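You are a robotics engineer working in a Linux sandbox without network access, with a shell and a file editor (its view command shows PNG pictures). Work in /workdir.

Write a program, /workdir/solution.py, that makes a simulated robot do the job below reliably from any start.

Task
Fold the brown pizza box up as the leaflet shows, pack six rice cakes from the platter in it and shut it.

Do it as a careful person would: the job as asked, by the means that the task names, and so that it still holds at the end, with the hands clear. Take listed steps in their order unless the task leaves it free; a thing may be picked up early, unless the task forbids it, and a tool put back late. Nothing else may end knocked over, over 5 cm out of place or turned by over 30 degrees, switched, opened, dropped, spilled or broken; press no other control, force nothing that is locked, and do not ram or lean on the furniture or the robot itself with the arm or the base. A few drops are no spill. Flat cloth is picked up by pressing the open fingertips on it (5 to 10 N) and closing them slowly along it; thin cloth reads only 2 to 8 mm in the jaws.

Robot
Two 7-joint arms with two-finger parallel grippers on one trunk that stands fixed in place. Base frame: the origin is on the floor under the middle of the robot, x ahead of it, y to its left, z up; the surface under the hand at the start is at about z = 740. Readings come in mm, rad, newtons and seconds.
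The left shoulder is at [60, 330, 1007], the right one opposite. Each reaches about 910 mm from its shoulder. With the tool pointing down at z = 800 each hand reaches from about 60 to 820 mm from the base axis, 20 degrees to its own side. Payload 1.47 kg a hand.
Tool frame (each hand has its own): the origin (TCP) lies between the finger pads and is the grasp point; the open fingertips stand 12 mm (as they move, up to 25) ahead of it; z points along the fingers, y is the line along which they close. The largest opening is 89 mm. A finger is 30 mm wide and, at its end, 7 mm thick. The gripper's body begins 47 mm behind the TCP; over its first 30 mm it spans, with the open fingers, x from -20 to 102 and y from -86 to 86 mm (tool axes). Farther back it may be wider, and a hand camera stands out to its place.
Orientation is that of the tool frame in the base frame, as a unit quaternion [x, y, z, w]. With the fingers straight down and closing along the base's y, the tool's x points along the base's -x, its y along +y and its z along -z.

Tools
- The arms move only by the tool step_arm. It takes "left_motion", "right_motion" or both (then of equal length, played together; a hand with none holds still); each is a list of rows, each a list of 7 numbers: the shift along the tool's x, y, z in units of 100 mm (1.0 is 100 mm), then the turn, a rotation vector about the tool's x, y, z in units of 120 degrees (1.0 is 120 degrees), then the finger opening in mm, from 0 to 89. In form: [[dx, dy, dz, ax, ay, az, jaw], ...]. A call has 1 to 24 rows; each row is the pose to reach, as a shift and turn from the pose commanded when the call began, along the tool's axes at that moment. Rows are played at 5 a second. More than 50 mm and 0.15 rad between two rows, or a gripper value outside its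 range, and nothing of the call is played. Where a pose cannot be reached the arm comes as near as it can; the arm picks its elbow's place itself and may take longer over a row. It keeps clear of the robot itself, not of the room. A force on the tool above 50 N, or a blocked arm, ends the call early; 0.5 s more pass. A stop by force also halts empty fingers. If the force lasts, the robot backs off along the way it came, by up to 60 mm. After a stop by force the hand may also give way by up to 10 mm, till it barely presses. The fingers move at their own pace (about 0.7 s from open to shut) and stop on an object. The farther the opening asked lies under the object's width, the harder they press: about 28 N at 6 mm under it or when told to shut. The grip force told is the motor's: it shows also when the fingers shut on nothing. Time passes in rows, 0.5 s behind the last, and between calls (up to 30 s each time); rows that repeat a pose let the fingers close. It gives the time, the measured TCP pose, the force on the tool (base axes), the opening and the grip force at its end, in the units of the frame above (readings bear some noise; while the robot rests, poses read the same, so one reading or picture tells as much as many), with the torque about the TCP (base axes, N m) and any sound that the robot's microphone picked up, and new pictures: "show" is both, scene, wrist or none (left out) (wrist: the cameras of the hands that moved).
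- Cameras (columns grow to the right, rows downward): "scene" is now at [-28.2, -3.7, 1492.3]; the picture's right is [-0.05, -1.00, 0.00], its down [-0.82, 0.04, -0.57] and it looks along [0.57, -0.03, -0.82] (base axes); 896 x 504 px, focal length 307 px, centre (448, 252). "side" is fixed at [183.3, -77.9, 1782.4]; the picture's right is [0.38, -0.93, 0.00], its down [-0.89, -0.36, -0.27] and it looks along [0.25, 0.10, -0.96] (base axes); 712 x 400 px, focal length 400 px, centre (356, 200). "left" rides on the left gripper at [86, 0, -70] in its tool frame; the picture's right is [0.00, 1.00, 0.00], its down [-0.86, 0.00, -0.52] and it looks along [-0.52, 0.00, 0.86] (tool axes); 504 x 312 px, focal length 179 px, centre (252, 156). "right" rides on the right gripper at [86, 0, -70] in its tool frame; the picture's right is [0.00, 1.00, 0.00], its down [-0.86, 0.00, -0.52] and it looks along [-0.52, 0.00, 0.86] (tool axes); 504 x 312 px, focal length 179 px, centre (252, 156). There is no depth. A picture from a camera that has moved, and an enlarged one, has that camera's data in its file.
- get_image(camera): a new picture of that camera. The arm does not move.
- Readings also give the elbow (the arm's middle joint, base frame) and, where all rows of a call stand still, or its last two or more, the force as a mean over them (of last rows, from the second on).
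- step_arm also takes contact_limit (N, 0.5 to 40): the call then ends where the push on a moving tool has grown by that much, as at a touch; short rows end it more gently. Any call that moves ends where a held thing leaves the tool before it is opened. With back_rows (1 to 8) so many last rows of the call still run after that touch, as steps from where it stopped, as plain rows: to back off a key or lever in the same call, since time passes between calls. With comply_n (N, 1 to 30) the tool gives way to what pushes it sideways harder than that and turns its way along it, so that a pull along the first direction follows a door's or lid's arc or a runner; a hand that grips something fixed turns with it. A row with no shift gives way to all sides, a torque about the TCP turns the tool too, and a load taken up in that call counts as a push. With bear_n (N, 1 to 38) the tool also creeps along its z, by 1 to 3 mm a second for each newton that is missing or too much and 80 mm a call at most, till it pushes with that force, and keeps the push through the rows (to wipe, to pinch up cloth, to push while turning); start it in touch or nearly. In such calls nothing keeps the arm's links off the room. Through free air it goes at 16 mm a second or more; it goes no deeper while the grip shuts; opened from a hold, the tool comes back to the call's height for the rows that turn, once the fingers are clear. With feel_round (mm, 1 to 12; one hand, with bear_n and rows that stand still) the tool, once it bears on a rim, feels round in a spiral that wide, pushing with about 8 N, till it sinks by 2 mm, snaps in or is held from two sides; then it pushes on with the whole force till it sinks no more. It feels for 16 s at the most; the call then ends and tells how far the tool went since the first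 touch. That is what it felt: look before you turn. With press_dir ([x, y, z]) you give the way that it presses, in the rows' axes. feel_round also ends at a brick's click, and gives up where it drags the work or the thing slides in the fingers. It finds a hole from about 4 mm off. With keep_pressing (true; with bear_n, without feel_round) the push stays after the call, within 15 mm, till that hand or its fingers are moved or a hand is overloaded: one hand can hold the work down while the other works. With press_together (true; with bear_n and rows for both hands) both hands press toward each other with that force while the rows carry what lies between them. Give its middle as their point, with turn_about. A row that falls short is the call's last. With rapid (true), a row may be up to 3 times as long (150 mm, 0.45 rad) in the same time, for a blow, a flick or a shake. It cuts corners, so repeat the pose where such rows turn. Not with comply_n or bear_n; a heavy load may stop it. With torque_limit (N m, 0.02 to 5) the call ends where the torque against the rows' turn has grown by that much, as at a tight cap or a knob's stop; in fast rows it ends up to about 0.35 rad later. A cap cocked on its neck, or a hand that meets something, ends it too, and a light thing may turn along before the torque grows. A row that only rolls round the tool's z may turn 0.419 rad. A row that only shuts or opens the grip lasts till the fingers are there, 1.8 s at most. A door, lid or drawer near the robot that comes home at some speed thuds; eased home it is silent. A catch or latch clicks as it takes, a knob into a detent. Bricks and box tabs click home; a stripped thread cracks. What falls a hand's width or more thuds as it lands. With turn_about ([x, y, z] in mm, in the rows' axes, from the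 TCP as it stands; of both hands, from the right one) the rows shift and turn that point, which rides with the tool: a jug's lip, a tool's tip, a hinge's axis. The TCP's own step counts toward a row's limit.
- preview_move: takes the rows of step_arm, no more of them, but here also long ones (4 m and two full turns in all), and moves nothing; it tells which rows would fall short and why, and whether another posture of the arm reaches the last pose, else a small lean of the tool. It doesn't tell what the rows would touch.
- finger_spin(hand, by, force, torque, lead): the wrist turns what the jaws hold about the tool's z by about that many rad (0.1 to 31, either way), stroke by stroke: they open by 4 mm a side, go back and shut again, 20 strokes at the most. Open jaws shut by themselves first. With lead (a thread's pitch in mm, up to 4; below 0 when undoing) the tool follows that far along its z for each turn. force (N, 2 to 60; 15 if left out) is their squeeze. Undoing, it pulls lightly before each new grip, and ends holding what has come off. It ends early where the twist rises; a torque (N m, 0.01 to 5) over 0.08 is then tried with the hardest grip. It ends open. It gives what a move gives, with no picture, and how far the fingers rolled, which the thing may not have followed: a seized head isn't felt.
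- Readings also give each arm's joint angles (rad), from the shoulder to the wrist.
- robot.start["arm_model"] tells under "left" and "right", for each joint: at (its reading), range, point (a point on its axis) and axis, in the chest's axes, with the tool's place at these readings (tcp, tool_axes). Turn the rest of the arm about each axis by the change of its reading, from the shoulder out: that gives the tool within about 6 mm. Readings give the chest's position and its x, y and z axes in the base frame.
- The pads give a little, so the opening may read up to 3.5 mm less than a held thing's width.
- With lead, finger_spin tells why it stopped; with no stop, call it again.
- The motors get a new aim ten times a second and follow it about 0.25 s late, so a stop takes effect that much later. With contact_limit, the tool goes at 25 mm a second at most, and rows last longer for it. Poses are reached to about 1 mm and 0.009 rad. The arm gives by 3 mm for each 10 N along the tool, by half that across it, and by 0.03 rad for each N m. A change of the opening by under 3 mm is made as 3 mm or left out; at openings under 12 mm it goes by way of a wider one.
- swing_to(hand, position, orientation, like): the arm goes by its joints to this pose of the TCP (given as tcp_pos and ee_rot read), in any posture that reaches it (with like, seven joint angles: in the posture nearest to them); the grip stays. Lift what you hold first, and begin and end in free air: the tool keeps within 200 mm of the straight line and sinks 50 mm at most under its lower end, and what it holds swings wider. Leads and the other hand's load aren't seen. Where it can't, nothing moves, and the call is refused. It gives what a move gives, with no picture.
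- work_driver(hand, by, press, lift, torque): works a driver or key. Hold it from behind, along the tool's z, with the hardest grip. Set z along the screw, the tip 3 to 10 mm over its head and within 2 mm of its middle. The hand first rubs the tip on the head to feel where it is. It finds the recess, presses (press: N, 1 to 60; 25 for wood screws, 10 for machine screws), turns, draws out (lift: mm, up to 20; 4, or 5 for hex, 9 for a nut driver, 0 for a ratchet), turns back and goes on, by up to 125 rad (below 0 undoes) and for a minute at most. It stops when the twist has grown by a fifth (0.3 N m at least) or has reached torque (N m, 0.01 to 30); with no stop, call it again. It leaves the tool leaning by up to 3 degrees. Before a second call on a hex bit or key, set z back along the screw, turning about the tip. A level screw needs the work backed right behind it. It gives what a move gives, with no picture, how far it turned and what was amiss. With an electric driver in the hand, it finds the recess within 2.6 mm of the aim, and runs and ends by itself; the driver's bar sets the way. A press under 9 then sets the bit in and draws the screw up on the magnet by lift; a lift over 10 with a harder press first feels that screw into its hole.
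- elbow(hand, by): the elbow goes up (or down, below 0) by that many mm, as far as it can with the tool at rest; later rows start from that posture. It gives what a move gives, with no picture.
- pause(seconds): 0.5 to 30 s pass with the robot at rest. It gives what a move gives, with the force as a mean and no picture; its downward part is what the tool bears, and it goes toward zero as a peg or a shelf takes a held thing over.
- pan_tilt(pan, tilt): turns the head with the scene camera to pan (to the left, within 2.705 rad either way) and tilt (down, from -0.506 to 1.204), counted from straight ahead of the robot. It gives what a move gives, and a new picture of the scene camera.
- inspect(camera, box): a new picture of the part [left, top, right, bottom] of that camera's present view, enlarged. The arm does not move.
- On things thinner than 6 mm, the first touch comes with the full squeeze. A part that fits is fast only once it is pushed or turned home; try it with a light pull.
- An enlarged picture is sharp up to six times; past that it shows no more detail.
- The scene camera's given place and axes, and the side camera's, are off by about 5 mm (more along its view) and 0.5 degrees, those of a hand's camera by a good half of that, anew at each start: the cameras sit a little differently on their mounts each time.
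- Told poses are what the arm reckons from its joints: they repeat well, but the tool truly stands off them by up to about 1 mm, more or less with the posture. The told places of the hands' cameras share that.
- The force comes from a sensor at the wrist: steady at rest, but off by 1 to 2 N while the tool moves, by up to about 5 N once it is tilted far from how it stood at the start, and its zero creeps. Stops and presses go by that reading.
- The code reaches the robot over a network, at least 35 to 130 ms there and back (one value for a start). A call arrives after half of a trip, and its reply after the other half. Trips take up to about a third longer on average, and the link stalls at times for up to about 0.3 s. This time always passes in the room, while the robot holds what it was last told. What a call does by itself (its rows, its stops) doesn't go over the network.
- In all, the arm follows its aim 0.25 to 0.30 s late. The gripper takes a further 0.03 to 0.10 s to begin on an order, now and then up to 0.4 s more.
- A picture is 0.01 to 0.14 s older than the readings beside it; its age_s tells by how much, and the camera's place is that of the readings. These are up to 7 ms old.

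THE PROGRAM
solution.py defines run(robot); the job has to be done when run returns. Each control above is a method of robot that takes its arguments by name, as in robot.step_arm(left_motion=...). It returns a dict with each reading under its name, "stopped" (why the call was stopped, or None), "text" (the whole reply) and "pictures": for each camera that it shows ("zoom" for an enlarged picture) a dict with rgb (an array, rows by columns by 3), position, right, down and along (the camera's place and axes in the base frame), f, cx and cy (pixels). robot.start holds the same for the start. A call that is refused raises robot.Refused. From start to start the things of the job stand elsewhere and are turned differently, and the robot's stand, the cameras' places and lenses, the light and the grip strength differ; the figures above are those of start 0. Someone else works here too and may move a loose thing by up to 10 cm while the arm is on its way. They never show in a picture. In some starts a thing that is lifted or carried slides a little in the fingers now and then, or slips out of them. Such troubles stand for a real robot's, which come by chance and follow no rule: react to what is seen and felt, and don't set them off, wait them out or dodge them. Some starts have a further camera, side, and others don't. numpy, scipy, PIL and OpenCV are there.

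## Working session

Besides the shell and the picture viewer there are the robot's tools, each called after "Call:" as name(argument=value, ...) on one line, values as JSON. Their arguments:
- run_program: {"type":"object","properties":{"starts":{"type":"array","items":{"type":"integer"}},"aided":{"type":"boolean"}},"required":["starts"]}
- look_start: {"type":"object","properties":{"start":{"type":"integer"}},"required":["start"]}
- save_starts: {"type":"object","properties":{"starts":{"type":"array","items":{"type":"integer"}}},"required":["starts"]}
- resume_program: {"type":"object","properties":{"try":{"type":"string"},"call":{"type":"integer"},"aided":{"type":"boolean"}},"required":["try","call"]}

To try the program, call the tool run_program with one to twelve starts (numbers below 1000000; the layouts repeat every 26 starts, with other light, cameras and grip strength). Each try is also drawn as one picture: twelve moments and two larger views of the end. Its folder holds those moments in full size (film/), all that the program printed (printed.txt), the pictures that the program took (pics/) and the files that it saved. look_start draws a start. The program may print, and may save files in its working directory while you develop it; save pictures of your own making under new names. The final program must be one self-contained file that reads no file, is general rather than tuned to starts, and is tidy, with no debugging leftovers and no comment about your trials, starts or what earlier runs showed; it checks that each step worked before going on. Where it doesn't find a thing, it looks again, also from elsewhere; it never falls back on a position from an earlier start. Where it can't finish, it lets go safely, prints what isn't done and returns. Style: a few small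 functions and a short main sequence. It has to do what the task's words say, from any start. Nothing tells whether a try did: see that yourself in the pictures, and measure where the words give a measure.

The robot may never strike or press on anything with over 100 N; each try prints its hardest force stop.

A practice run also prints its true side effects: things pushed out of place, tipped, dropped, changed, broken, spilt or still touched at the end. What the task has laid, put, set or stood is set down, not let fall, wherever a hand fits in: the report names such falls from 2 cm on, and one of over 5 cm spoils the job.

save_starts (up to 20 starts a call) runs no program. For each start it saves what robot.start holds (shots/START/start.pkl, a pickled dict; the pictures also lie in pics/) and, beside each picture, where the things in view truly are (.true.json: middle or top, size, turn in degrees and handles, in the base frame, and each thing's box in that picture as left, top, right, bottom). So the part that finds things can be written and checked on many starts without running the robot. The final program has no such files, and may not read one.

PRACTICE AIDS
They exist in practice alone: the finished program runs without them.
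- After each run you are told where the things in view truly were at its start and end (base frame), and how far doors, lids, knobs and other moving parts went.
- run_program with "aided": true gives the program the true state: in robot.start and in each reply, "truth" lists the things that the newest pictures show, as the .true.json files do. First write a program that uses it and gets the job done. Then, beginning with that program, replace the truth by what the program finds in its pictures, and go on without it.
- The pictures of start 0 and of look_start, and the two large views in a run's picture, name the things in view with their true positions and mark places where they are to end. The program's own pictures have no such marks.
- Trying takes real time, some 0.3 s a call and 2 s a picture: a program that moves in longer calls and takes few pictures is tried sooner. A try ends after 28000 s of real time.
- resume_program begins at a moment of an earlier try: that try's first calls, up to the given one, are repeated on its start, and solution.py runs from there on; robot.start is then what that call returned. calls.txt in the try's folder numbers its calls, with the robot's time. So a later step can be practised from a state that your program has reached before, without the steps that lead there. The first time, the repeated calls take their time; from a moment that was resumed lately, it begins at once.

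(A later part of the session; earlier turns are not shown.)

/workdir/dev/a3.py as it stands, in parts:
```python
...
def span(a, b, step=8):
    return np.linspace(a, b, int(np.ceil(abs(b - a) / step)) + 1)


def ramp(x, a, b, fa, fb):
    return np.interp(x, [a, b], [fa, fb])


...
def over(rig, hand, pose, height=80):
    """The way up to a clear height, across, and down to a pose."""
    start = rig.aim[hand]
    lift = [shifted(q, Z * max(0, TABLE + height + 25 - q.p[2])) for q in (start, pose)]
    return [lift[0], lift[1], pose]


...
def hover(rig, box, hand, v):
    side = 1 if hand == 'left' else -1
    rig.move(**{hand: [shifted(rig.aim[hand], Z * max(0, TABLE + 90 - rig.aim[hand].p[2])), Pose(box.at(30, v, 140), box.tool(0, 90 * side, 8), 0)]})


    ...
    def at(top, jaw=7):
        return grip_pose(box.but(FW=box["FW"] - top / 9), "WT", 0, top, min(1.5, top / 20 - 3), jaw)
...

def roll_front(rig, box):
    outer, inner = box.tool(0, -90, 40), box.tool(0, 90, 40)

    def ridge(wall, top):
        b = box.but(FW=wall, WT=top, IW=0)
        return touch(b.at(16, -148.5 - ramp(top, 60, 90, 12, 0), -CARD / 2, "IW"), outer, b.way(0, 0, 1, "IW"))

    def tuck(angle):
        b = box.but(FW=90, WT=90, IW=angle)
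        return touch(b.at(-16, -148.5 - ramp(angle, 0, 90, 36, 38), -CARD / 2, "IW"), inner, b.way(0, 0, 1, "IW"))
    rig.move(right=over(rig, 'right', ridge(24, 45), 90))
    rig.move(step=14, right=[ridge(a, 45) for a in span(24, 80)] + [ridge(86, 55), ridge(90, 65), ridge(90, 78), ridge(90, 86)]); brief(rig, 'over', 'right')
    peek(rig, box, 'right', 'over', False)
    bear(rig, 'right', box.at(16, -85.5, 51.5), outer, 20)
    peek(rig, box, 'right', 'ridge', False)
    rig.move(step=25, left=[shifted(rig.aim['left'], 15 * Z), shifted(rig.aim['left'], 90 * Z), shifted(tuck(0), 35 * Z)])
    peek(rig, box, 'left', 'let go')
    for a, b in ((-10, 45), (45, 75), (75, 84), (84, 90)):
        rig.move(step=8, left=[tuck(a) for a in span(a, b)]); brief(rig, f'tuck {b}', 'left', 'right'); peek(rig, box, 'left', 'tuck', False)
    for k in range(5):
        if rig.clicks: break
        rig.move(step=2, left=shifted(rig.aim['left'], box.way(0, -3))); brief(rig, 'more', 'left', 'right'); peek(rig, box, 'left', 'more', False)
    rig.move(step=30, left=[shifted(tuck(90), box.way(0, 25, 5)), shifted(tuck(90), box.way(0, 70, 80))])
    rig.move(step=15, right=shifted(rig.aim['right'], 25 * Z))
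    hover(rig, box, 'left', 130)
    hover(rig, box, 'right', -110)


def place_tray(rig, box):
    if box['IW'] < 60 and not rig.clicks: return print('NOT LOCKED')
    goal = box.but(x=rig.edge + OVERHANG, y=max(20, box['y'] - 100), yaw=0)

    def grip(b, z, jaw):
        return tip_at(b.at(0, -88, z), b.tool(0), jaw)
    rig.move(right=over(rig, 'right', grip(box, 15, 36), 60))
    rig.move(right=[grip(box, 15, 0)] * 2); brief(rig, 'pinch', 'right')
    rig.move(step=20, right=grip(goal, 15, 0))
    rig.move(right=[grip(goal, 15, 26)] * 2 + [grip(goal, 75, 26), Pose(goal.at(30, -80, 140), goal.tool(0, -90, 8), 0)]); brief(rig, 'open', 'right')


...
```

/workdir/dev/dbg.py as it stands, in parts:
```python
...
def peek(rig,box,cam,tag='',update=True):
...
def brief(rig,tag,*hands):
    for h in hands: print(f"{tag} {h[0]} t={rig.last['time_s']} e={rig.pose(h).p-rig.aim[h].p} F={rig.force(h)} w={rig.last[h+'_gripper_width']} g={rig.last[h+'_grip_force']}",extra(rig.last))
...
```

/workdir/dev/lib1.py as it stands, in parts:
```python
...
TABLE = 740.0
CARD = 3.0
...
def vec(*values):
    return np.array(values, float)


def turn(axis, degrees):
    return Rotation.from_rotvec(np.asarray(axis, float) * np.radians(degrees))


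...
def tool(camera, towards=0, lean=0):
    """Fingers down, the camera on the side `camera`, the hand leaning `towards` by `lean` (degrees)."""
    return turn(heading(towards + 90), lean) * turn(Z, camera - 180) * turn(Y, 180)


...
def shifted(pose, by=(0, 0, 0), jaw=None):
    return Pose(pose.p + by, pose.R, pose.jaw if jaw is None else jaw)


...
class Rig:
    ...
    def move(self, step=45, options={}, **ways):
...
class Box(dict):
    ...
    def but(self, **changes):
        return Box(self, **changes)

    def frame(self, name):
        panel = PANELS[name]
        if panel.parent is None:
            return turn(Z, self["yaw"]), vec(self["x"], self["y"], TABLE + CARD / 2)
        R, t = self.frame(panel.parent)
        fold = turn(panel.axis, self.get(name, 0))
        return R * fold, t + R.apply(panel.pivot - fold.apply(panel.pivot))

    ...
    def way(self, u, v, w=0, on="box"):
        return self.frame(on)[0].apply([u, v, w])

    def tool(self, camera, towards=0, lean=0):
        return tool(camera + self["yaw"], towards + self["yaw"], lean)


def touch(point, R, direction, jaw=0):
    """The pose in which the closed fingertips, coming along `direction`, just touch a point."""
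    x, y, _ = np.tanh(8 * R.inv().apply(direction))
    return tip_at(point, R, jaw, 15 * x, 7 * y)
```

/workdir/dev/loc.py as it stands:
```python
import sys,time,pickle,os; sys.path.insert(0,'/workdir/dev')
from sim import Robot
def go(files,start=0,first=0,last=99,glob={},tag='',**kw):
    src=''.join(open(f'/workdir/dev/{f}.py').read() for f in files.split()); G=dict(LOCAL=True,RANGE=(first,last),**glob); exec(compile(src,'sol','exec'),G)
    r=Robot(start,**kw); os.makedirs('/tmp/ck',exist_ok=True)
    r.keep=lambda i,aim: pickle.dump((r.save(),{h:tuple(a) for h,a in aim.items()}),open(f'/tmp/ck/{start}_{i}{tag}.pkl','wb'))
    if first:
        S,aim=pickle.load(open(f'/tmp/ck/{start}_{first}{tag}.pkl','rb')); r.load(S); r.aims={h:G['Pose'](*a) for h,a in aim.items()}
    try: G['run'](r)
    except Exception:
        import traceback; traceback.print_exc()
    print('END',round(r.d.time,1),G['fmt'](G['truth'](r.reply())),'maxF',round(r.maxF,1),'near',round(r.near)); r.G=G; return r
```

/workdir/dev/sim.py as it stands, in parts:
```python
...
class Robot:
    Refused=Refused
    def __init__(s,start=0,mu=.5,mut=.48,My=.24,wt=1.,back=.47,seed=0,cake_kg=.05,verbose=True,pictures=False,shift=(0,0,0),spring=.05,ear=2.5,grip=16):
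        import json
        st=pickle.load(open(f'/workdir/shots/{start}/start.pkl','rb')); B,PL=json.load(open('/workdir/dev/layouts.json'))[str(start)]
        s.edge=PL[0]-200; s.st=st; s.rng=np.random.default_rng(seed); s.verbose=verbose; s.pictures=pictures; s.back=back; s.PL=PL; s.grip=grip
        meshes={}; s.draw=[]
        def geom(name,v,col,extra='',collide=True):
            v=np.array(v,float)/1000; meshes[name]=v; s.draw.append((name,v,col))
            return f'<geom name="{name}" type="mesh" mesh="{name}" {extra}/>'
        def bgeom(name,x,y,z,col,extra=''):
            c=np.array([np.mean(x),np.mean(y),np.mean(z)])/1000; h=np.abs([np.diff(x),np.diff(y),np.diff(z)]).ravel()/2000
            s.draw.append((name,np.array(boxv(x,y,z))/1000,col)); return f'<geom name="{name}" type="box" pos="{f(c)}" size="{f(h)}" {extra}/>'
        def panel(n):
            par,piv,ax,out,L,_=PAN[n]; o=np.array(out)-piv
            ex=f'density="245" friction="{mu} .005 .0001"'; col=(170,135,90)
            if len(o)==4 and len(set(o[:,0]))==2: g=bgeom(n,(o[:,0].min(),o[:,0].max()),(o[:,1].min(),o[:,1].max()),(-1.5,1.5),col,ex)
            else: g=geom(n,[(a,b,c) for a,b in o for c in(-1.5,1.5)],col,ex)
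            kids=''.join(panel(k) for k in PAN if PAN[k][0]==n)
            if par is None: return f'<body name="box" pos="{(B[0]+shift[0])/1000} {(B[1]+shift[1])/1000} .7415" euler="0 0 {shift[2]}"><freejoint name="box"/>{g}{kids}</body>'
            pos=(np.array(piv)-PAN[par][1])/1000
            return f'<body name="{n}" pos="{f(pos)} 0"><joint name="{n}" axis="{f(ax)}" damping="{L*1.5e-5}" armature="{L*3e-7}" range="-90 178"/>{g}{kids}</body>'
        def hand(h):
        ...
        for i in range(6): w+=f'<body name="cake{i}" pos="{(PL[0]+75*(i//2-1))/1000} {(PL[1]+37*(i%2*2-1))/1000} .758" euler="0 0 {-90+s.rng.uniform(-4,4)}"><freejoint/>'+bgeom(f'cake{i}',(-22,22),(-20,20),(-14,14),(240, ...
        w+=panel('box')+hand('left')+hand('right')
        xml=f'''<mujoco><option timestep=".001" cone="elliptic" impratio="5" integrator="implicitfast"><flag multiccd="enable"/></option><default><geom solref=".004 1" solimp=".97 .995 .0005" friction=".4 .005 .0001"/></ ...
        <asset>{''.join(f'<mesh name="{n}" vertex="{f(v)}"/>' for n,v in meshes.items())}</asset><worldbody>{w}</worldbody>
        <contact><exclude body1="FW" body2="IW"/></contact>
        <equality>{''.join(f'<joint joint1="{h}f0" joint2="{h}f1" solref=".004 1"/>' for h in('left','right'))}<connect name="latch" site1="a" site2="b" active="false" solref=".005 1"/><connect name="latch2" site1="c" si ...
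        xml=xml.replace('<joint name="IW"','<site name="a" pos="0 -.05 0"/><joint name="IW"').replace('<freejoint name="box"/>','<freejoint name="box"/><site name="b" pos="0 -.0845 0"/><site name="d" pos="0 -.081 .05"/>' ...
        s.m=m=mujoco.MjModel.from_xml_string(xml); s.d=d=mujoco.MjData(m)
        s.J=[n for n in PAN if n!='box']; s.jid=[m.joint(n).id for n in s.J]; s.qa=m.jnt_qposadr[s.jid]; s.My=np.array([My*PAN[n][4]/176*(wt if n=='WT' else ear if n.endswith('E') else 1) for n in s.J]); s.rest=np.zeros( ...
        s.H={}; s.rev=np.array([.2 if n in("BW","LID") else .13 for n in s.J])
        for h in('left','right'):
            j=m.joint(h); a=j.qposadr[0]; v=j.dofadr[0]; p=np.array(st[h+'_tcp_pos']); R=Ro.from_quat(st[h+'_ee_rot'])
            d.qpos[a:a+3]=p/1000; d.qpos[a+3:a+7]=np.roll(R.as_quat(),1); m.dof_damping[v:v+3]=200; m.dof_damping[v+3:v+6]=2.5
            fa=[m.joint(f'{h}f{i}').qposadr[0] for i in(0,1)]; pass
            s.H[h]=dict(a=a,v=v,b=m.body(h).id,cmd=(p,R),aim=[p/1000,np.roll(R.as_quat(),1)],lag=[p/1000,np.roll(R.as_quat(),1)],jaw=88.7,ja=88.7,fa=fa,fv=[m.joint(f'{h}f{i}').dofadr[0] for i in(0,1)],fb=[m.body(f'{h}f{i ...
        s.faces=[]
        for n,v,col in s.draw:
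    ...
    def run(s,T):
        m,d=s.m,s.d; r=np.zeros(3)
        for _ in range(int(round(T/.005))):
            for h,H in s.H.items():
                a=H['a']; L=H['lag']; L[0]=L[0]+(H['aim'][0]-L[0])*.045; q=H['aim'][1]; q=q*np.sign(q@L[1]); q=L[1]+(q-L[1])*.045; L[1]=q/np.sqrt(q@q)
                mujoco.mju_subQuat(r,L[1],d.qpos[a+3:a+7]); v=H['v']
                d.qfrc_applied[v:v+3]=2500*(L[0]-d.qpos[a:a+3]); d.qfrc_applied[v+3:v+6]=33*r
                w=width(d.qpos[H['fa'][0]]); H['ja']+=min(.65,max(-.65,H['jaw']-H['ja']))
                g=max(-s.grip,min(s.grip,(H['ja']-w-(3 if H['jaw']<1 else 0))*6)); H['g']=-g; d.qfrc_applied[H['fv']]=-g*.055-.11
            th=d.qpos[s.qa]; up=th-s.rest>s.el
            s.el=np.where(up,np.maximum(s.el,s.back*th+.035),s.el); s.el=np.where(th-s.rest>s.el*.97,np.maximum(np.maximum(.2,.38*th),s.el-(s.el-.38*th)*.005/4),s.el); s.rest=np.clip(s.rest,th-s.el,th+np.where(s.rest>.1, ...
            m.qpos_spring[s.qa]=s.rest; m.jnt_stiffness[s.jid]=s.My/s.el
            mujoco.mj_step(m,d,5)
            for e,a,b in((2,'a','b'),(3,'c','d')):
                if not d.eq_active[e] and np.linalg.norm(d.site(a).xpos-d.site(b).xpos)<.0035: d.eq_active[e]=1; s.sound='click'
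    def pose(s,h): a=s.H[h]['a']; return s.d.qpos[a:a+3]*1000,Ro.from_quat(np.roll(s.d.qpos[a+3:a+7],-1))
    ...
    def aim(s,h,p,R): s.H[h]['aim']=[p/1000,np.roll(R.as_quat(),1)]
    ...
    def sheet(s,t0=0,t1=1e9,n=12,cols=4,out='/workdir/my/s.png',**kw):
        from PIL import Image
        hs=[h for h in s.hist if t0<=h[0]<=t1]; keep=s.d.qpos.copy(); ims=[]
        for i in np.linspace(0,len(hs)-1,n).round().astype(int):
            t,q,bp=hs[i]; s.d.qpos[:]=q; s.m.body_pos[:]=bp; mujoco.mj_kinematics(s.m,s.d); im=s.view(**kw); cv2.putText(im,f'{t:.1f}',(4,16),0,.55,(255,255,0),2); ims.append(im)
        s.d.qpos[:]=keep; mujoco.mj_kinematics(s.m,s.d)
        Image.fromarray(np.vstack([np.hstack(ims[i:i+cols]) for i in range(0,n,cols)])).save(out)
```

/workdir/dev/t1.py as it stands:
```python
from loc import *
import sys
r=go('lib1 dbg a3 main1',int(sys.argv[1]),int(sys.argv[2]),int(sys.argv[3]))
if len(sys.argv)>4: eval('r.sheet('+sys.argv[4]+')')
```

```bash
cd /workdir/dev; cp sim.py sim_old2.py; python3 - <<'E'
s=open('sim.py').read()
s=s.replace("ear=2.5,grip=16):","ear=1.6,grip=16,K=.006,iwmax=98,latch=1):")
s=s.replace("""            if len(o)==4 and len(set(o[:,0]))==2: g=bgeom""","""            if n=='box': g=bgeom('box',(-86.5,86.5),(-81.7,91.5),(-1.5,1.5),col,ex)+bgeom('box1',(-86.5,86.5),(-91.5,-87),(-1.5,1.5),col,ex)+''.join(bgeom(f'box{i+2}',x,(-87,-81.7),(-1.5,1.5),col,ex) for i,x in enumerate([(-86.5,-65),(-29,29),(65,86.5)]))
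            elif len(o)==4 and len(set(o[:,0]))==2: g=bgeom""")
s=s.replace("""            kids=''.join(panel(k)""","""            if n=='IW': g+=bgeom('tab0',(-62,-32),(-50.3,-47),(-1.5,1.5),col,ex)+bgeom('tab1',(32,62),(-50.3,-47),(-1.5,1.5),col,ex)
            kids=''.join(panel(k)""")
s=s.replace('range="-90 178"/>','range="-90 {98 if n=="WT" else iwmax if n=="IW" else 172}" solreflimit=".004 1" solimplimit=".97 .995 .0005"/>')
a=s.index("            th=d.qpos[s.qa]; up="); b=s.index("            mujoco.mj_step(m,d,5)")
s=s[:a]+"""            th=d.qpos[s.qa]; y=.14; fw=.55*(th-y); near=(th>y)&(fw>s.rest-.075*th)
            s.rest=np.where((th>y+s.rest)&(fw>s.rest),fw,s.rest); s.rest=np.where(near&(.635*(th-y)>s.rest),s.rest+(.635*(th-y)-s.rest)*.005/4,s.rest)
            s.rest=np.where(s.rest>0,np.minimum(s.rest,np.maximum(0,th+y)),np.minimum(s.rest,.55*(th+y))); s.rest=np.where((s.rest<0)&(th-y>s.rest),np.minimum(0,th-y),s.rest)
            m.qpos_spring[s.qa]=s.rest; m.jnt_stiffness[s.jid]=s.K
"""+s[b:]
s=s.replace("s.rest=np.zeros(len(s.J));","s.K=s.My/My*K*57.3; s.latch=latch; s.rest=np.zeros(len(s.J));")
s=s.replace("d.site(b).xpos)<.0035:","d.site(b).xpos)<(.0035 if e==3 else .0011*s.latch):")
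open('sim.py','w').write(s)

s=open('lib1.py').read()
s=s.replace("""            return turn(Z, self["yaw"]), vec(self["x"], self["y"], TABLE + CARD / 2)
""","""            return turn(Z, self["yaw"]), vec(self["x"], self["y"], TABLE + CARD / 2)
""")
open('lib1.py','w').write(s)
E
time python3 t1.py 0 0 10 2>&1 | cut -c1-170 | grep -v "hands 0 mm" | grep -v -E "^(   tuck|more r|tuck .. r|press|   pressed)"
```

```text
   == 0 survey t=6.4: x=463 y=117 yaw=0.0
   == 1 pull t=13.3: x=352 y=118 yaw=-0.4
   == 2 start_far_wall t=27.1: x=355 y=117 yaw=-0.2 nS=2 fS=17 fW=2
  [sim 34.1] hands 20 mm apart: leftk1 rightcam
   held t=42.6: x=357 y=117 yaw=-0.0 nS=142 fS=17 nFE=-48 nBE=-49 fW=2
max r t=42.6 e=[-5.1 -0.   6.7] F=[-12.6  -0.   16.7] w=-0.3 g=16 
  [sim 42.9] hands 20 mm apart: leftk1 rightcam
   == 3 fold_near_wall t=46.6: x=357 y=117 yaw=0.0 nS=83 fS=17 nFE=-22 nBE=-23 fW=2
   held t=64.9: x=356 y=117 yaw=0.5 nS=83 fS=147 nFE=-22 fFE=-63 nBE=-23 fBE=-63 fW=2
max l t=64.9 e=[4.4 0.1 7. ] F=[11.   0.3 17.3] w=-0.3 g=16 
   == 4 fold_far_wall t=68.7: x=355 y=117 yaw=0.5 nS=83 fS=86 nFE=-22 fFE=-30 nBE=-23 fBE=-31 fW=2
pinched l t=75.7 e=[-1.1  1.3  0. ] F=[-2.1  3.2  0.2] w=10.6 g=3.5 
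   ear t=77.3: x=355 y=116 yaw=0.6 nS=83 fS=86 nFE=-22 fFE=-30 nBE=-23 fBE=89 fW=2
pinched l t=82.9 e=[1.1 1.3 0. ] F=[ 2.7  3.  -0. ] w=10.6 g=3.6 
   ear t=84.4: x=356 y=116 yaw=0.5 nS=83 fS=86 nFE=-22 fFE=-30 nBE=90 fBE=89 fW=2
   == 5 back_ears t=87.5: x=356 y=116 yaw=0.5 nS=83 fS=86 nFE=-22 fFE=-30 nBE=90 fBE=89 fW=2
   shifted t=95.8: x=352 y=116 yaw=0.3 nS=83 fS=86 nFE=-22 fFE=-30 nBE=90 fBE=89 fW=2
   held t=100.8: x=352 y=116 yaw=0.3 nS=83 fS=86 nFE=-22 fFE=-30 nBE=90 fBE=89 fW=2
pinched r t=107.8 e=[-1.2 -1.1  0. ] F=[-3.2 -2.6 -0. ] w=10.6 g=3.4 
   ear t=109.3: x=351 y=116 yaw=0.1 nS=83 fS=86 nFE=-22 fFE=91 nBE=90 fBE=89 fW=2
pinched r t=115.1 e=[ 1.1 -1.2  0. ] F=[ 2.8 -2.8 -0. ] w=10.6 g=3.6 
   ear t=116.7: x=352 y=117 yaw=0.3 nS=83 fS=86 nFE=91 fFE=91 nBE=90 fBE=89 fW=2
   == 6 front_ears t=119.7: x=352 y=117 yaw=0.3 nS=83 fS=86 nFE=91 fFE=91 nBE=90 fBE=89 fW=2
   raised t=125.5: x=352 y=117 yaw=0.3 nS=83 fS=86 nFE=91 fFE=91 nBE=90 fBE=89 FW=82 WT=25 IW=16 fW=2
   == 7 raise_front t=129.1: x=352 y=117 yaw=0.3 nS=83 fS=86 nFE=91 fFE=91 nBE=90 fBE=89 FW=41 WT=12 IW=8 fW=2
  [sim 132.7] rightl0 touches IW 0.4 N
   max t=136.6: x=352 y=117 yaw=0.3 nS=83 fS=86 nFE=91 fFE=91 nBE=90 fBE=89 FW=28 WT=59 IW=43 fW=2
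max r t=136.6 e=[-0.  -0.8  2.2] F=[ 0.  -0.3  4.5] w=7.6 g=3.8 
   == 8 crease_front t=139.5: x=352 y=117 yaw=0.3 nS=83 fS=86 nFE=91 fFE=91 nBE=90 fBE=89 FW=26 WT=30 IW=20 fW=2
over r t=144.9 e=[ 0.  -0.7  2.1] F=[-0.  -1.8  5. ] w=-0.3 g=16 
   over t=144.9: x=352 y=117 yaw=0.3 nS=87 fS=87 nFE=89 fFE=91 nBE=90 fBE=89 FW=50 WT=60 IW=59 fW=2
   ridge t=146.2: x=352 y=117 yaw=0.3 nS=90 fS=90 nFE=93 fFE=93 nBE=90 fBE=89 FW=46 WT=62 IW=61 fW=2
   let go t=148.4: x=352 y=118 yaw=0.3 nS=90 fS=91 nFE=94 fFE=93 nBE=90 fBE=89 FW=46 WT=63 IW=61 fW=2
  [sim 149.3] hands 18 mm apart: leftt1 rightc0
  [sim 150.1] hands 18 mm apart: leftc1 rightt0
tuck 45 l t=151.4 e=[-0.  -0.   0.1] F=[0. 0. 0.] w=-0.3 g=16 
tuck 75 l t=153.1 e=[0.  0.1 0.1] F=[0. 0. 0.] w=-0.3 g=16 
  [sim 153.4] hands 18 mm apart: lefto1 rightt0
tuck 84 l t=154.3 e=[-0.  0. -0.] F=[0. 0. 0.] w=-0.3 g=16 
tuck 90 l t=155.4 e=[-0.   0.1  0.1] F=[0.1 0.1 0. ] w=-0.3 g=16 
more l t=156.4 e=[ 0.1  0.2 -0. ] F=[ 0.1  0.3 -0.1] w=-0.3 g=16 
   more t=156.4: x=352 y=118 yaw=0.3 nS=90 fS=91 nFE=90 fFE=93 nBE=90 fBE=89 FW=44 WT=64 IW=60 fW=2
  [sim 156.7] hands 9 mm apart: lefto1 rightp0
more l t=157.4 e=[ 0.  1. -0.] F=[0.  2.4 0.3] w=-0.3 g=16 
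   more t=157.4: x=352 y=118 yaw=0.3 nS=91 fS=91 nFE=88 fFE=93 nBE=90 fBE=89 FW=44 WT=64 IW=60 fW=2
more l t=158.5 e=[0.1 3.4 0.2] F=[0.2 8.3 0.3] w=-0.3 g=16 
   more t=158.5: x=352 y=118 yaw=0.3 nS=90 fS=90 nFE=87 fFE=92 nBE=90 fBE=89 FW=44 WT=64 IW=60 fW=2
  [sim 159.0] hands 8 mm apart: lefto1 rightp0
more l t=159.5 e=[0.2 4.5 0.1] F=[ 0.4 11.1 -0.1] w=-0.3 g=16 
   more t=159.5: x=350 y=116 yaw=1.3 nS=90 fS=90 nFE=87 fFE=93 nBE=90 fBE=89 FW=44 WT=64 IW=60 fW=2
more l t=160.6 e=[0.2 5.  0.1] F=[ 0.3 12.  -0.3] w=-0.3 g=16 
   more t=160.6: x=348 y=115 yaw=2.5 nS=90 fS=90 nFE=87 fFE=94 nBE=90 fBE=89 FW=45 WT=63 IW=61 fW=2
   == 9 roll_front t=166.3: x=348 y=159 yaw=3.1 nS=83 fS=86 nFE=91 fFE=91 nBE=90 fBE=89 FW=25 WT=35 IW=33 fW=2
END 166.4 x=348 y=159 yaw=3.1 nS=83 fS=86 nFE=91 fFE=91 nBE=90 fBE=89 FW=25 WT=35 IW=33 fW=2 maxF 37.2 near 8
real	0m51.330s
user	0m50.839s
sys	0m0.142s
```

```bash
cd /workdir/dev; python3 - <<'E'
s=open('sim.py').read()
s=s.replace("m.jnt_stiffness[s.jid]=s.K\n","r_=np.abs(s.rest); top=y+r_/.57; m.jnt_stiffness[s.jid]=s.My*(1+s.hard*(top-y)/1.43)/(top-r_)\n")
s=s.replace("K=.006,iwmax","hard=.25,iwmax").replace("s.K=s.My/My*K*57.3;","s.hard=hard;").replace("My=.24,","My=.21,")
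open('sim.py','w').write(s)
E
time python3 t1.py 0 0 10 2>&1 | cut -c1-170 | grep -v "hands 0 mm" | grep -v -E "^(more r|tuck .. r|press|   pressed|pinched|   ear)"
```

```text
   == 0 survey t=6.4: x=463 y=117 yaw=0.0
   == 1 pull t=13.3: x=352 y=118 yaw=-0.4
   == 2 start_far_wall t=27.1: x=355 y=117 yaw=0.0 fS=18
  [sim 34.1] hands 20 mm apart: leftk1 rightcam
   held t=42.6: x=358 y=117 yaw=0.2 nS=136 fS=18 nFE=-5 nBE=-5
max r t=42.6 e=[-7.3  0.   8.7] F=[-18.2  -0.1  21.9] w=-0.3 g=16 
  [sim 42.9] hands 20 mm apart: leftk1 rightcam
   == 3 fold_near_wall t=46.6: x=358 y=117 yaw=0.2 nS=80 fS=18
   held t=64.9: x=356 y=117 yaw=1.0 nS=80 fS=138 fFE=-7 fBE=-7
max l t=64.9 e=[ 8.   0.3 10.4] F=[20.1  0.7 26. ] w=-0.3 g=16 
   == 4 fold_far_wall t=68.7: x=355 y=117 yaw=1.0 nS=80 fS=81
  [sim 79.8] lefte1 touches nBE 2.0 N
   == 5 back_ears t=87.5: x=356 y=116 yaw=0.6 nS=80 fS=81 nBE=92 fBE=91
   shifted t=95.8: x=352 y=116 yaw=0.3 nS=80 fS=81 nBE=92 fBE=91
   held t=100.8: x=352 y=116 yaw=0.3 nS=80 fS=81 nBE=92 fBE=91
   == 6 front_ears t=119.7: x=352 y=117 yaw=0.4 nS=80 fS=81 nFE=92 fFE=92 nBE=92 fBE=91
   raised t=125.5: x=358 y=117 yaw=3.6 nS=80 fS=81 nFE=94 fFE=95 nBE=92 fBE=91 FW=91 WT=3 IW=2
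   == 7 raise_front t=129.1: x=358 y=117 yaw=3.7 nS=80 fS=81 nFE=92 fFE=92 nBE=92 fBE=91 FW=44
  [sim 134.3] right fingers curl [0, 12]
   max t=136.6: x=358 y=117 yaw=3.8 nS=80 fS=81 nFE=92 fFE=92 nBE=92 fBE=91 FW=33 WT=80 IW=14
max r t=136.6 e=[0.  0.2 3.4] F=[-0.1  1.5  7.7] w=7.8 g=4.5 
  [sim 137.3] right fingers curl [0, 11]
   == 8 crease_front t=139.5: x=358 y=117 yaw=3.8 nS=80 fS=81 nFE=92 fFE=92 nBE=92 fBE=91 FW=40 WT=41 IW=3
over r t=144.9 e=[ 0.1 -1.1  4.9] F=[ 0.2 -2.8 12.2] w=-0.3 g=16 
   over t=144.9: x=358 y=117 yaw=3.8 nS=82 fS=83 nFE=94 fFE=93 nBE=92 fBE=91 FW=87 WT=64 IW=7
   ridge t=146.9: x=358 y=117 yaw=3.8 nS=90 fS=90 nFE=90 fFE=90 nBE=92 fBE=91 FW=83 WT=97 IW=10
   let go t=149.2: x=358 y=117 yaw=3.8 nS=90 fS=90 nFE=89 fFE=89 nBE=92 fBE=91 FW=83 WT=97 IW=11
  [sim 149.9] hands 19 mm apart: leftt1 rightc0
  [sim 150.1] hands 16 mm apart: leftt1 rightc0
tuck 45 l t=152.2 e=[-0.1  0.7  2.4] F=[-0.   1.8  5.4] w=-0.3 g=16 
   tuck t=152.2: x=358 y=117 yaw=3.8 nS=90 fS=90 nFE=89 fFE=89 nBE=92 fBE=91 FW=86 WT=93 IW=41
tuck 75 l t=153.8 e=[-0.1  2.   2.1] F=[-0.4  5.   5.1] w=-0.3 g=16 
   tuck t=153.8: x=358 y=116 yaw=3.9 tilt=2 nS=90 fS=90 nFE=89 fFE=89 nBE=92 fBE=91 FW=89 WT=98 IW=61
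  [sim 154.2] hands 18 mm apart: lefto1 rightt0
tuck 84 l t=155.1 e=[-0.5  4.9  2.3] F=[-1.2 12.1  5.5] w=-0.3 g=16 
   tuck t=155.1: x=357 y=115 yaw=4.3 tilt=2 nS=90 fS=90 nFE=89 fFE=89 nBE=92 fBE=91 FW=89 WT=98 IW=63
tuck 90 l t=156.1 e=[-0.8  5.6  2.2] F=[-2.1 14.   5.4] w=-0.3 g=16 
   tuck t=156.1: x=354 y=111 yaw=6.2 nS=89 fS=89 nFE=89 fFE=89 nBE=92 fBE=91 FW=89 WT=97 IW=64
  [sim 156.5] hands 14 mm apart: lefto1 rightt0
more l t=157.2 e=[-0.9  6.3  2.2] F=[-2.3 15.6  5.4] w=-0.3 g=16 
   more t=157.2: x=353 y=109 yaw=7.5 nS=89 fS=89 nFE=89 fFE=89 nBE=92 fBE=91 FW=89 WT=97 IW=65
more l t=158.2 e=[-1.   7.3  2.3] F=[-2.7 18.   5.8] w=-0.3 g=16 
   more t=158.2: x=351 y=107 yaw=8.5 nS=89 fS=89 nFE=89 fFE=89 nBE=92 fBE=91 FW=89 WT=96 IW=66
more l t=159.2 e=[-1.3  8.9  2.6] F=[-3.4 21.9  6.6] w=-0.3 g=16 
   more t=159.2: x=351 y=106 yaw=8.8 nS=89 fS=89 nFE=89 fFE=89 nBE=92 fBE=91 FW=88 WT=95 IW=68
  [sim 159.6] hands 12 mm apart: lefto1 rightt0
more l t=160.3 e=[-1.4  8.   2.8] F=[-3.5 19.8  6.9] w=-0.3 g=16 
   more t=160.3: x=348 y=102 yaw=10.9 nS=89 fS=89 nFE=89 fFE=89 nBE=92 fBE=91 FW=88 WT=94 IW=70
more l t=161.3 e=[-0. -0. -0.] F=[0. 0. 0.] w=-0.3 g=16 
   more t=161.3: x=354 y=73 yaw=12.2 nS=88 fS=88 nFE=89 fFE=89 nBE=92 fBE=91 FW=80 WT=71 IW=47
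   == 9 roll_front t=167.0: x=354 y=73 yaw=12.2 nS=80 fS=81 nFE=92 fFE=92 nBE=92 fBE=91 FW=50 WT=56 IW=36
END 167.1 x=354 y=73 yaw=12.2 nS=80 fS=81 nFE=92 fFE=92 nBE=92 fBE=91 FW=50 WT=56 IW=36 maxF 32.8 near 7
real	0m52.142s
user	0m51.625s
sys	0m0.140s
```

```bash
cd /workdir/dev; python3 - <<'E'
s=open('a3.py').read()
a=s.index('def roll_front'); b=s.index('def place_tray')
s=s[:a]+'''RISE, DROP, BACKZ, TUCKR = 2.5, 1, 30, 37


def roll_front(rig, box):
    outer, inner = box.tool(0, -90, 40), box.tool(0, 90, 40)

    def strip(R, u, reach, wall, top, fold=0):
        b = box.but(FW=wall, WT=top, IW=fold)
        return touch(b.at(u, -148.5 - reach, -CARD / 2, "IW"), R, b.way(0, 0, 1, "IW"))

    def backing(gap, z=BACKZ):
        return touch(box.at(0, -93 - gap, z), outer, box.way(0, 1))
    rig.move(right=over(rig, 'right', strip(outer, 24, 12, 24, 45), 90))
    rig.move(step=14, right=[strip(outer, 24, 12, a, t) for a, t in [(a, 45) for a in span(24, 80)] + [(86, 55), (90, 65), (90, 78), (90, 90), (90, 104)]]); brief(rig, 'over', 'right')
    peek(rig, box, 'right', 'over', False)
    held = strip(inner, -12, 25, 90, 92, 20)
    rig.move(step=25, left=[shifted(rig.aim['left'], 15 * Z), shifted(rig.aim['left'], 80 * Z), shifted(held, 40 * Z)])
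    peek(rig, box, 'left', 'let go', False)
    rig.move(step=10, left=held); brief(rig, 'taken', 'left', 'right')
    rig.move(step=20, right=[shifted(rig.aim['right'], 20 * Z), backing(25, 70), backing(25), backing(0)]); brief(rig, 'backed', 'left', 'right')
    peek(rig, box, 'left', 'backed', False)
    rig.move(step=8, left=[strip(inner, -12, ramp(a, 20, 60, 25, TUCKR), 90, 92, a) for a in span(20, 72)], right=backing(-2)); brief(rig, 'tucked', 'left', 'right')
    peek(rig, box, 'left', 'tucked', False)
    for k in range(1, 7):
        rig.move(step=2, left=shifted(rig.aim['left'], box.way(0, -4, RISE)), right=backing(-2 - 2 * k, BACKZ - DROP * k)); brief(rig, 'more', 'left', 'right'); peek(rig, box, 'left', 'more', False)
        if rig.clicks: break
    rig.move(step=5, left=touch(box.at(-12, -68, 22), inner, box.way(0, -1)), right=backing(15))
    rig.move(left=shifted(rig.aim['left'], box.way(0, 50, 80)), right=backing(20, 90))
    hover(rig, box, 'left', 130)
    hover(rig, box, 'right', -110)


'''+s[b:]
open('a3.py','w').write(s)
E
time python3 t1.py 0 9 10 "142,166,12,4,az=184,el=12,dist=700,at=(358,40,790),f=1300" 2>&1 | cut -c1-170 | grep -v "hands 0 mm" | sed -e 's/ [nf][SFB]E*=[0-9-]*//g'
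```

```text
over r t=145.2 e=[ 0.2 -2.6  7.9] F=[ 0.4 -6.2 19.3] w=-0.3 g=16 
   over t=145.2: x=358 y=117 yaw=3.8 FW=92 WT=72 IW=11
   let go t=147.6: x=358 y=117 yaw=3.8 FW=91 WT=79 IW=11
  [sim 148.0] hands 11 mm apart: leftt1 rightp0
taken l t=149.1 e=[ 0.  -0.3  3.6] F=[ 0.  -0.6  8.7] w=-0.3 g=16 
taken r t=149.1 e=[-0.  -0.1  2.7] F=[ 0.  -0.2  6.6] w=-0.3 g=16 
backed l t=151.4 e=[0.  0.3 3.2] F=[-0.1  0.8  8. ] w=-0.3 g=16 
backed r t=151.4 e=[ 0.1 -0.3  0.1] F=[ 0.  -0.6  0.1] w=-0.3 g=16 
   backed t=151.4: x=358 y=117 yaw=3.8 FW=90 WT=90 IW=16
tucked l t=153.9 e=[-0.2  2.9  2.6] F=[-0.5  7.3  6.2] w=-0.3 g=16 
tucked r t=153.9 e=[ 0.1 -1.5  0.1] F=[ 0.3 -3.8  0.3] w=-0.3 g=16 
   tucked t=153.9: x=358 y=119 yaw=3.9 FW=89 WT=98 IW=63
more l t=155.1 e=[-0.3  4.6  0.6] F=[-0.7  8.7  0.8] w=-0.3 g=16 
more r t=155.1 e=[ 0.4 -4.2  0.8] F=[  0.9 -10.    1.9] w=-0.3 g=16 
   more t=155.1: x=357 y=118 yaw=4.0 FW=89 WT=94 IW=69
more l t=156.3 e=[-0.4  6.2 -0.2] F=[-1.  17.8  0.4] w=-0.3 g=16 
more r t=156.3 e=[ 0.4 -6.1  1.3] F=[  1.4 -16.    2.9] w=-0.3 g=16 
   more t=156.3: x=357 y=118 yaw=4.0 FW=89 WT=88 IW=78
more l t=157.6 e=[-0.5  7.7 -0.7] F=[-1.3 15.  -1.6] w=-0.3 g=15.9 
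more r t=157.6 e=[ 0.6 -7.6  1.7] F=[  1.1 -17.1   4.8] w=-0.3 g=16 
   more t=157.6: x=357 y=118 yaw=4.0 FW=89 WT=82 IW=89
more l t=158.8 e=[-0.6  8.9 -1.4] F=[-1.6 25.2 -3.4] w=-0.4 g=15.9 
more r t=158.8 e=[ 0.7 -8.8  2. ] F=[  2.3 -24.2   4.6] w=-0.3 g=16.0 
   more t=158.8: x=357 y=119 yaw=4.1 FW=89 WT=78 IW=98
  [sim 159.2] hands 12 mm apart: leftt1 rightt0
more l t=160.1 e=[-0.8 11.5 -1.8] F=[-2.7 25.2 -4.9] w=-0.4 g=15.7 
more r t=160.1 e=[  0.8 -11.5   2.4] F=[  2.1 -26.4   6.1] w=-0.4 g=15.9 
   more t=160.1: x=357 y=118 yaw=4.2 FW=89 WT=79 IW=98
more l t=161.3 e=[-1.1 14.2 -2.1] F=[-2.8 31.3 -5.3] w=-0.3 g=16 
more r t=161.3 e=[  1.1 -14.2   2.6] F=[  1.8 -32.3   6.3] w=-0.4 g=15.8 
   more t=161.3: x=357 y=118 yaw=4.3 FW=89 WT=79 IW=98
  [sim 162.0] hands 11 mm apart: leftt1 rightt0
   == 9 roll_front t=167.4: x=357 y=117 yaw=4.1 FW=43 WT=52 IW=46
END 167.5 x=357 y=117 yaw=4.1 FW=43 WT=52 IW=46 maxF 39.0 near 0
real	0m7.665s
user	0m7.592s
sys	0m0.127s
```

```bash
cd /workdir/dev; python3 - <<'E'
s=open('a3.py').read()
a=s.index('    for k in range(1, 7):'); b=s.index('    rig.move(step=5, left=touch(box.at(-12, -68')
s=s[:a]+'''    start = rig.aim['left']
    for push, rise in PUSHES:
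        rig.move(step=2.5, left=shifted(start, box.way(0, -push, rise)), right=backing(-2 - push / 2, BACKZ - 0.4 * rise)); brief(rig, f'more {push} {rise}', 'left', 'right'); peek(rig, box, 'left', 'more', False)
        if rig.clicks: break
'''+s[b:]
s=s.replace("RISE, DROP, BACKZ, TUCKR = 2.5, 1, 30, 37","BACKZ, TUCKR = 30, 37\nPUSHES = [(6, 4), (12, 8), (17, 10), (20, 10), (20, 2), (22, -4), (26, 8), (28, -2)]")
open('a3.py','w').write(s)
E
cat > t2.py <<'E'
from loc import *
import sys
r=go('lib1 dbg a3 main1',int(sys.argv[1]),int(sys.argv[2]),int(sys.argv[3]),**eval('dict('+sys.argv[4]+')'))
if len(sys.argv)>5: eval('r.sheet('+sys.argv[5]+')')
E
for k in "iwmax=98" "iwmax=172" "iwmax=172,mu=.9,mut=.5"; do echo $k; python3 t2.py 0 9 10 $k 2>&1 | cut -c1-170 | grep -v "hands 0 mm" | sed -e 's/ [nf][SFB]E*=[0-9-]*//g; s/ w=.*g=[0-9.]*//' | grep -E "^(   more|more.* l |   tucked|END|SOUND)" | paste - - | cut -c1-200; done
```

```text
iwmax=98
   tucked t=153.9: x=358 y=119 yaw=3.9 FW=89 WT=98 IW=63	more 6 4 l t=155.1 e=[-0.4  5.3 -0.2] F=[-0.8 14.9 -0. ] 
   more t=155.1: x=357 y=118 yaw=4.0 FW=89 WT=90 IW=75	more 12 8 l t=156.3 e=[-0.5  7.3 -1.5] F=[-1.2 13.8 -3.4] 
   more t=156.3: x=357 y=119 yaw=4.0 FW=89 WT=80 IW=92	more 17 10 l t=157.6 e=[-0.7  9.5 -1.6] F=[-1.8 19.5 -4.1] 
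   more t=157.6: x=357 y=119 yaw=4.1 FW=89 WT=79 IW=98	more 20 10 l t=158.6 e=[-0.9 11.6 -0.5] F=[-2.2 24.  -2. ] 
   more t=158.6: x=357 y=118 yaw=4.2 FW=89 WT=79 IW=98	more 20 2 l t=160.1 e=[-0.9 11.7  5.2] F=[-2.3 24.8 11.1] 
   more t=160.1: x=357 y=118 yaw=4.3 FW=89 WT=79 IW=98	more 22 -4 l t=161.3 e=[-1.  13.2  7. ] F=[-2.7 30.  15.9] 
   more t=161.3: x=357 y=118 yaw=4.4 FW=89 WT=79 IW=98	more 26 8 l t=163.1 e=[-1.1 15.7 -2.3] F=[-2.3 43.7 -5.3] 
   more t=163.1: x=357 y=116 yaw=4.3 FW=89 WT=80 IW=98	END 164.7 x=357 y=116 yaw=4.3 FW=89 WT=79 IW=98 maxF 50.2 near 0
iwmax=172
   tucked t=153.9: x=358 y=119 yaw=3.9 FW=89 WT=98 IW=63	more 6 4 l t=155.1 e=[-0.4  5.3 -0.2] F=[-0.8 14.9 -0. ] 
   more t=155.1: x=357 y=118 yaw=4.0 FW=89 WT=90 IW=75	more 12 8 l t=156.3 e=[-0.5  7.3 -1.5] F=[-1.2 13.8 -3.4] 
   more t=156.3: x=357 y=119 yaw=4.0 FW=89 WT=80 IW=92	SOUND 157.6 ['sound: click']
more 17 10 l t=157.6 e=[-0.7  8.5 -2.2] F=[-1.3 22.8 -5.6] ['sound: click']	   more t=157.6: x=357 y=120 yaw=4.1 FW=89 WT=88 IW=92
END 163.8 x=357 y=119 yaw=4.0 FW=89 WT=90 IW=89 maxF 25.4 near 0	
iwmax=172,mu=.9,mut=.5
   tucked t=153.9: x=357 y=119 yaw=3.8 FW=89 WT=97 IW=64	more 6 4 l t=155.1 e=[-0.4  5.6  0.4] F=[-0.9 11.3  0.1] 
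   more t=155.1: x=357 y=118 yaw=4.1 FW=89 WT=92 IW=72	more 12 8 l t=156.3 e=[-0.6  8.  -1. ] F=[-1.3 20.8 -2.1] 
   more t=156.3: x=357 y=118 yaw=4.1 FW=89 WT=84 IW=86	more 17 10 l t=157.6 e=[-0.8 10.5 -0.7] F=[-1.9 31.1 -0.2] 
   more t=157.6: x=357 y=118 yaw=4.2 FW=89 WT=80 IW=93	more 20 10 l t=158.6 e=[-0.9 12.1  0.3] F=[-2.4 25.8 -0.3] 
   more t=158.6: x=357 y=118 yaw=4.3 FW=89 WT=78 IW=98	more 20 2 l t=160.1 e=[-0.9 11.5  5.5] F=[-1.9 21.7 10.8] 
   more t=160.1: x=357 y=118 yaw=4.2 FW=90 WT=77 IW=101	SOUND 161.3 ['sound: click']
more 22 -4 l t=161.3 e=[-0.9 12.7  5.9] F=[-2.  35.1 15. ] ['sound: click']	   more t=161.3: x=357 y=118 yaw=4.3 FW=91 WT=94 IW=87
END 167.5 x=357 y=118 yaw=4.2 FW=89 WT=90 IW=90 maxF 39.2 near 0	
```

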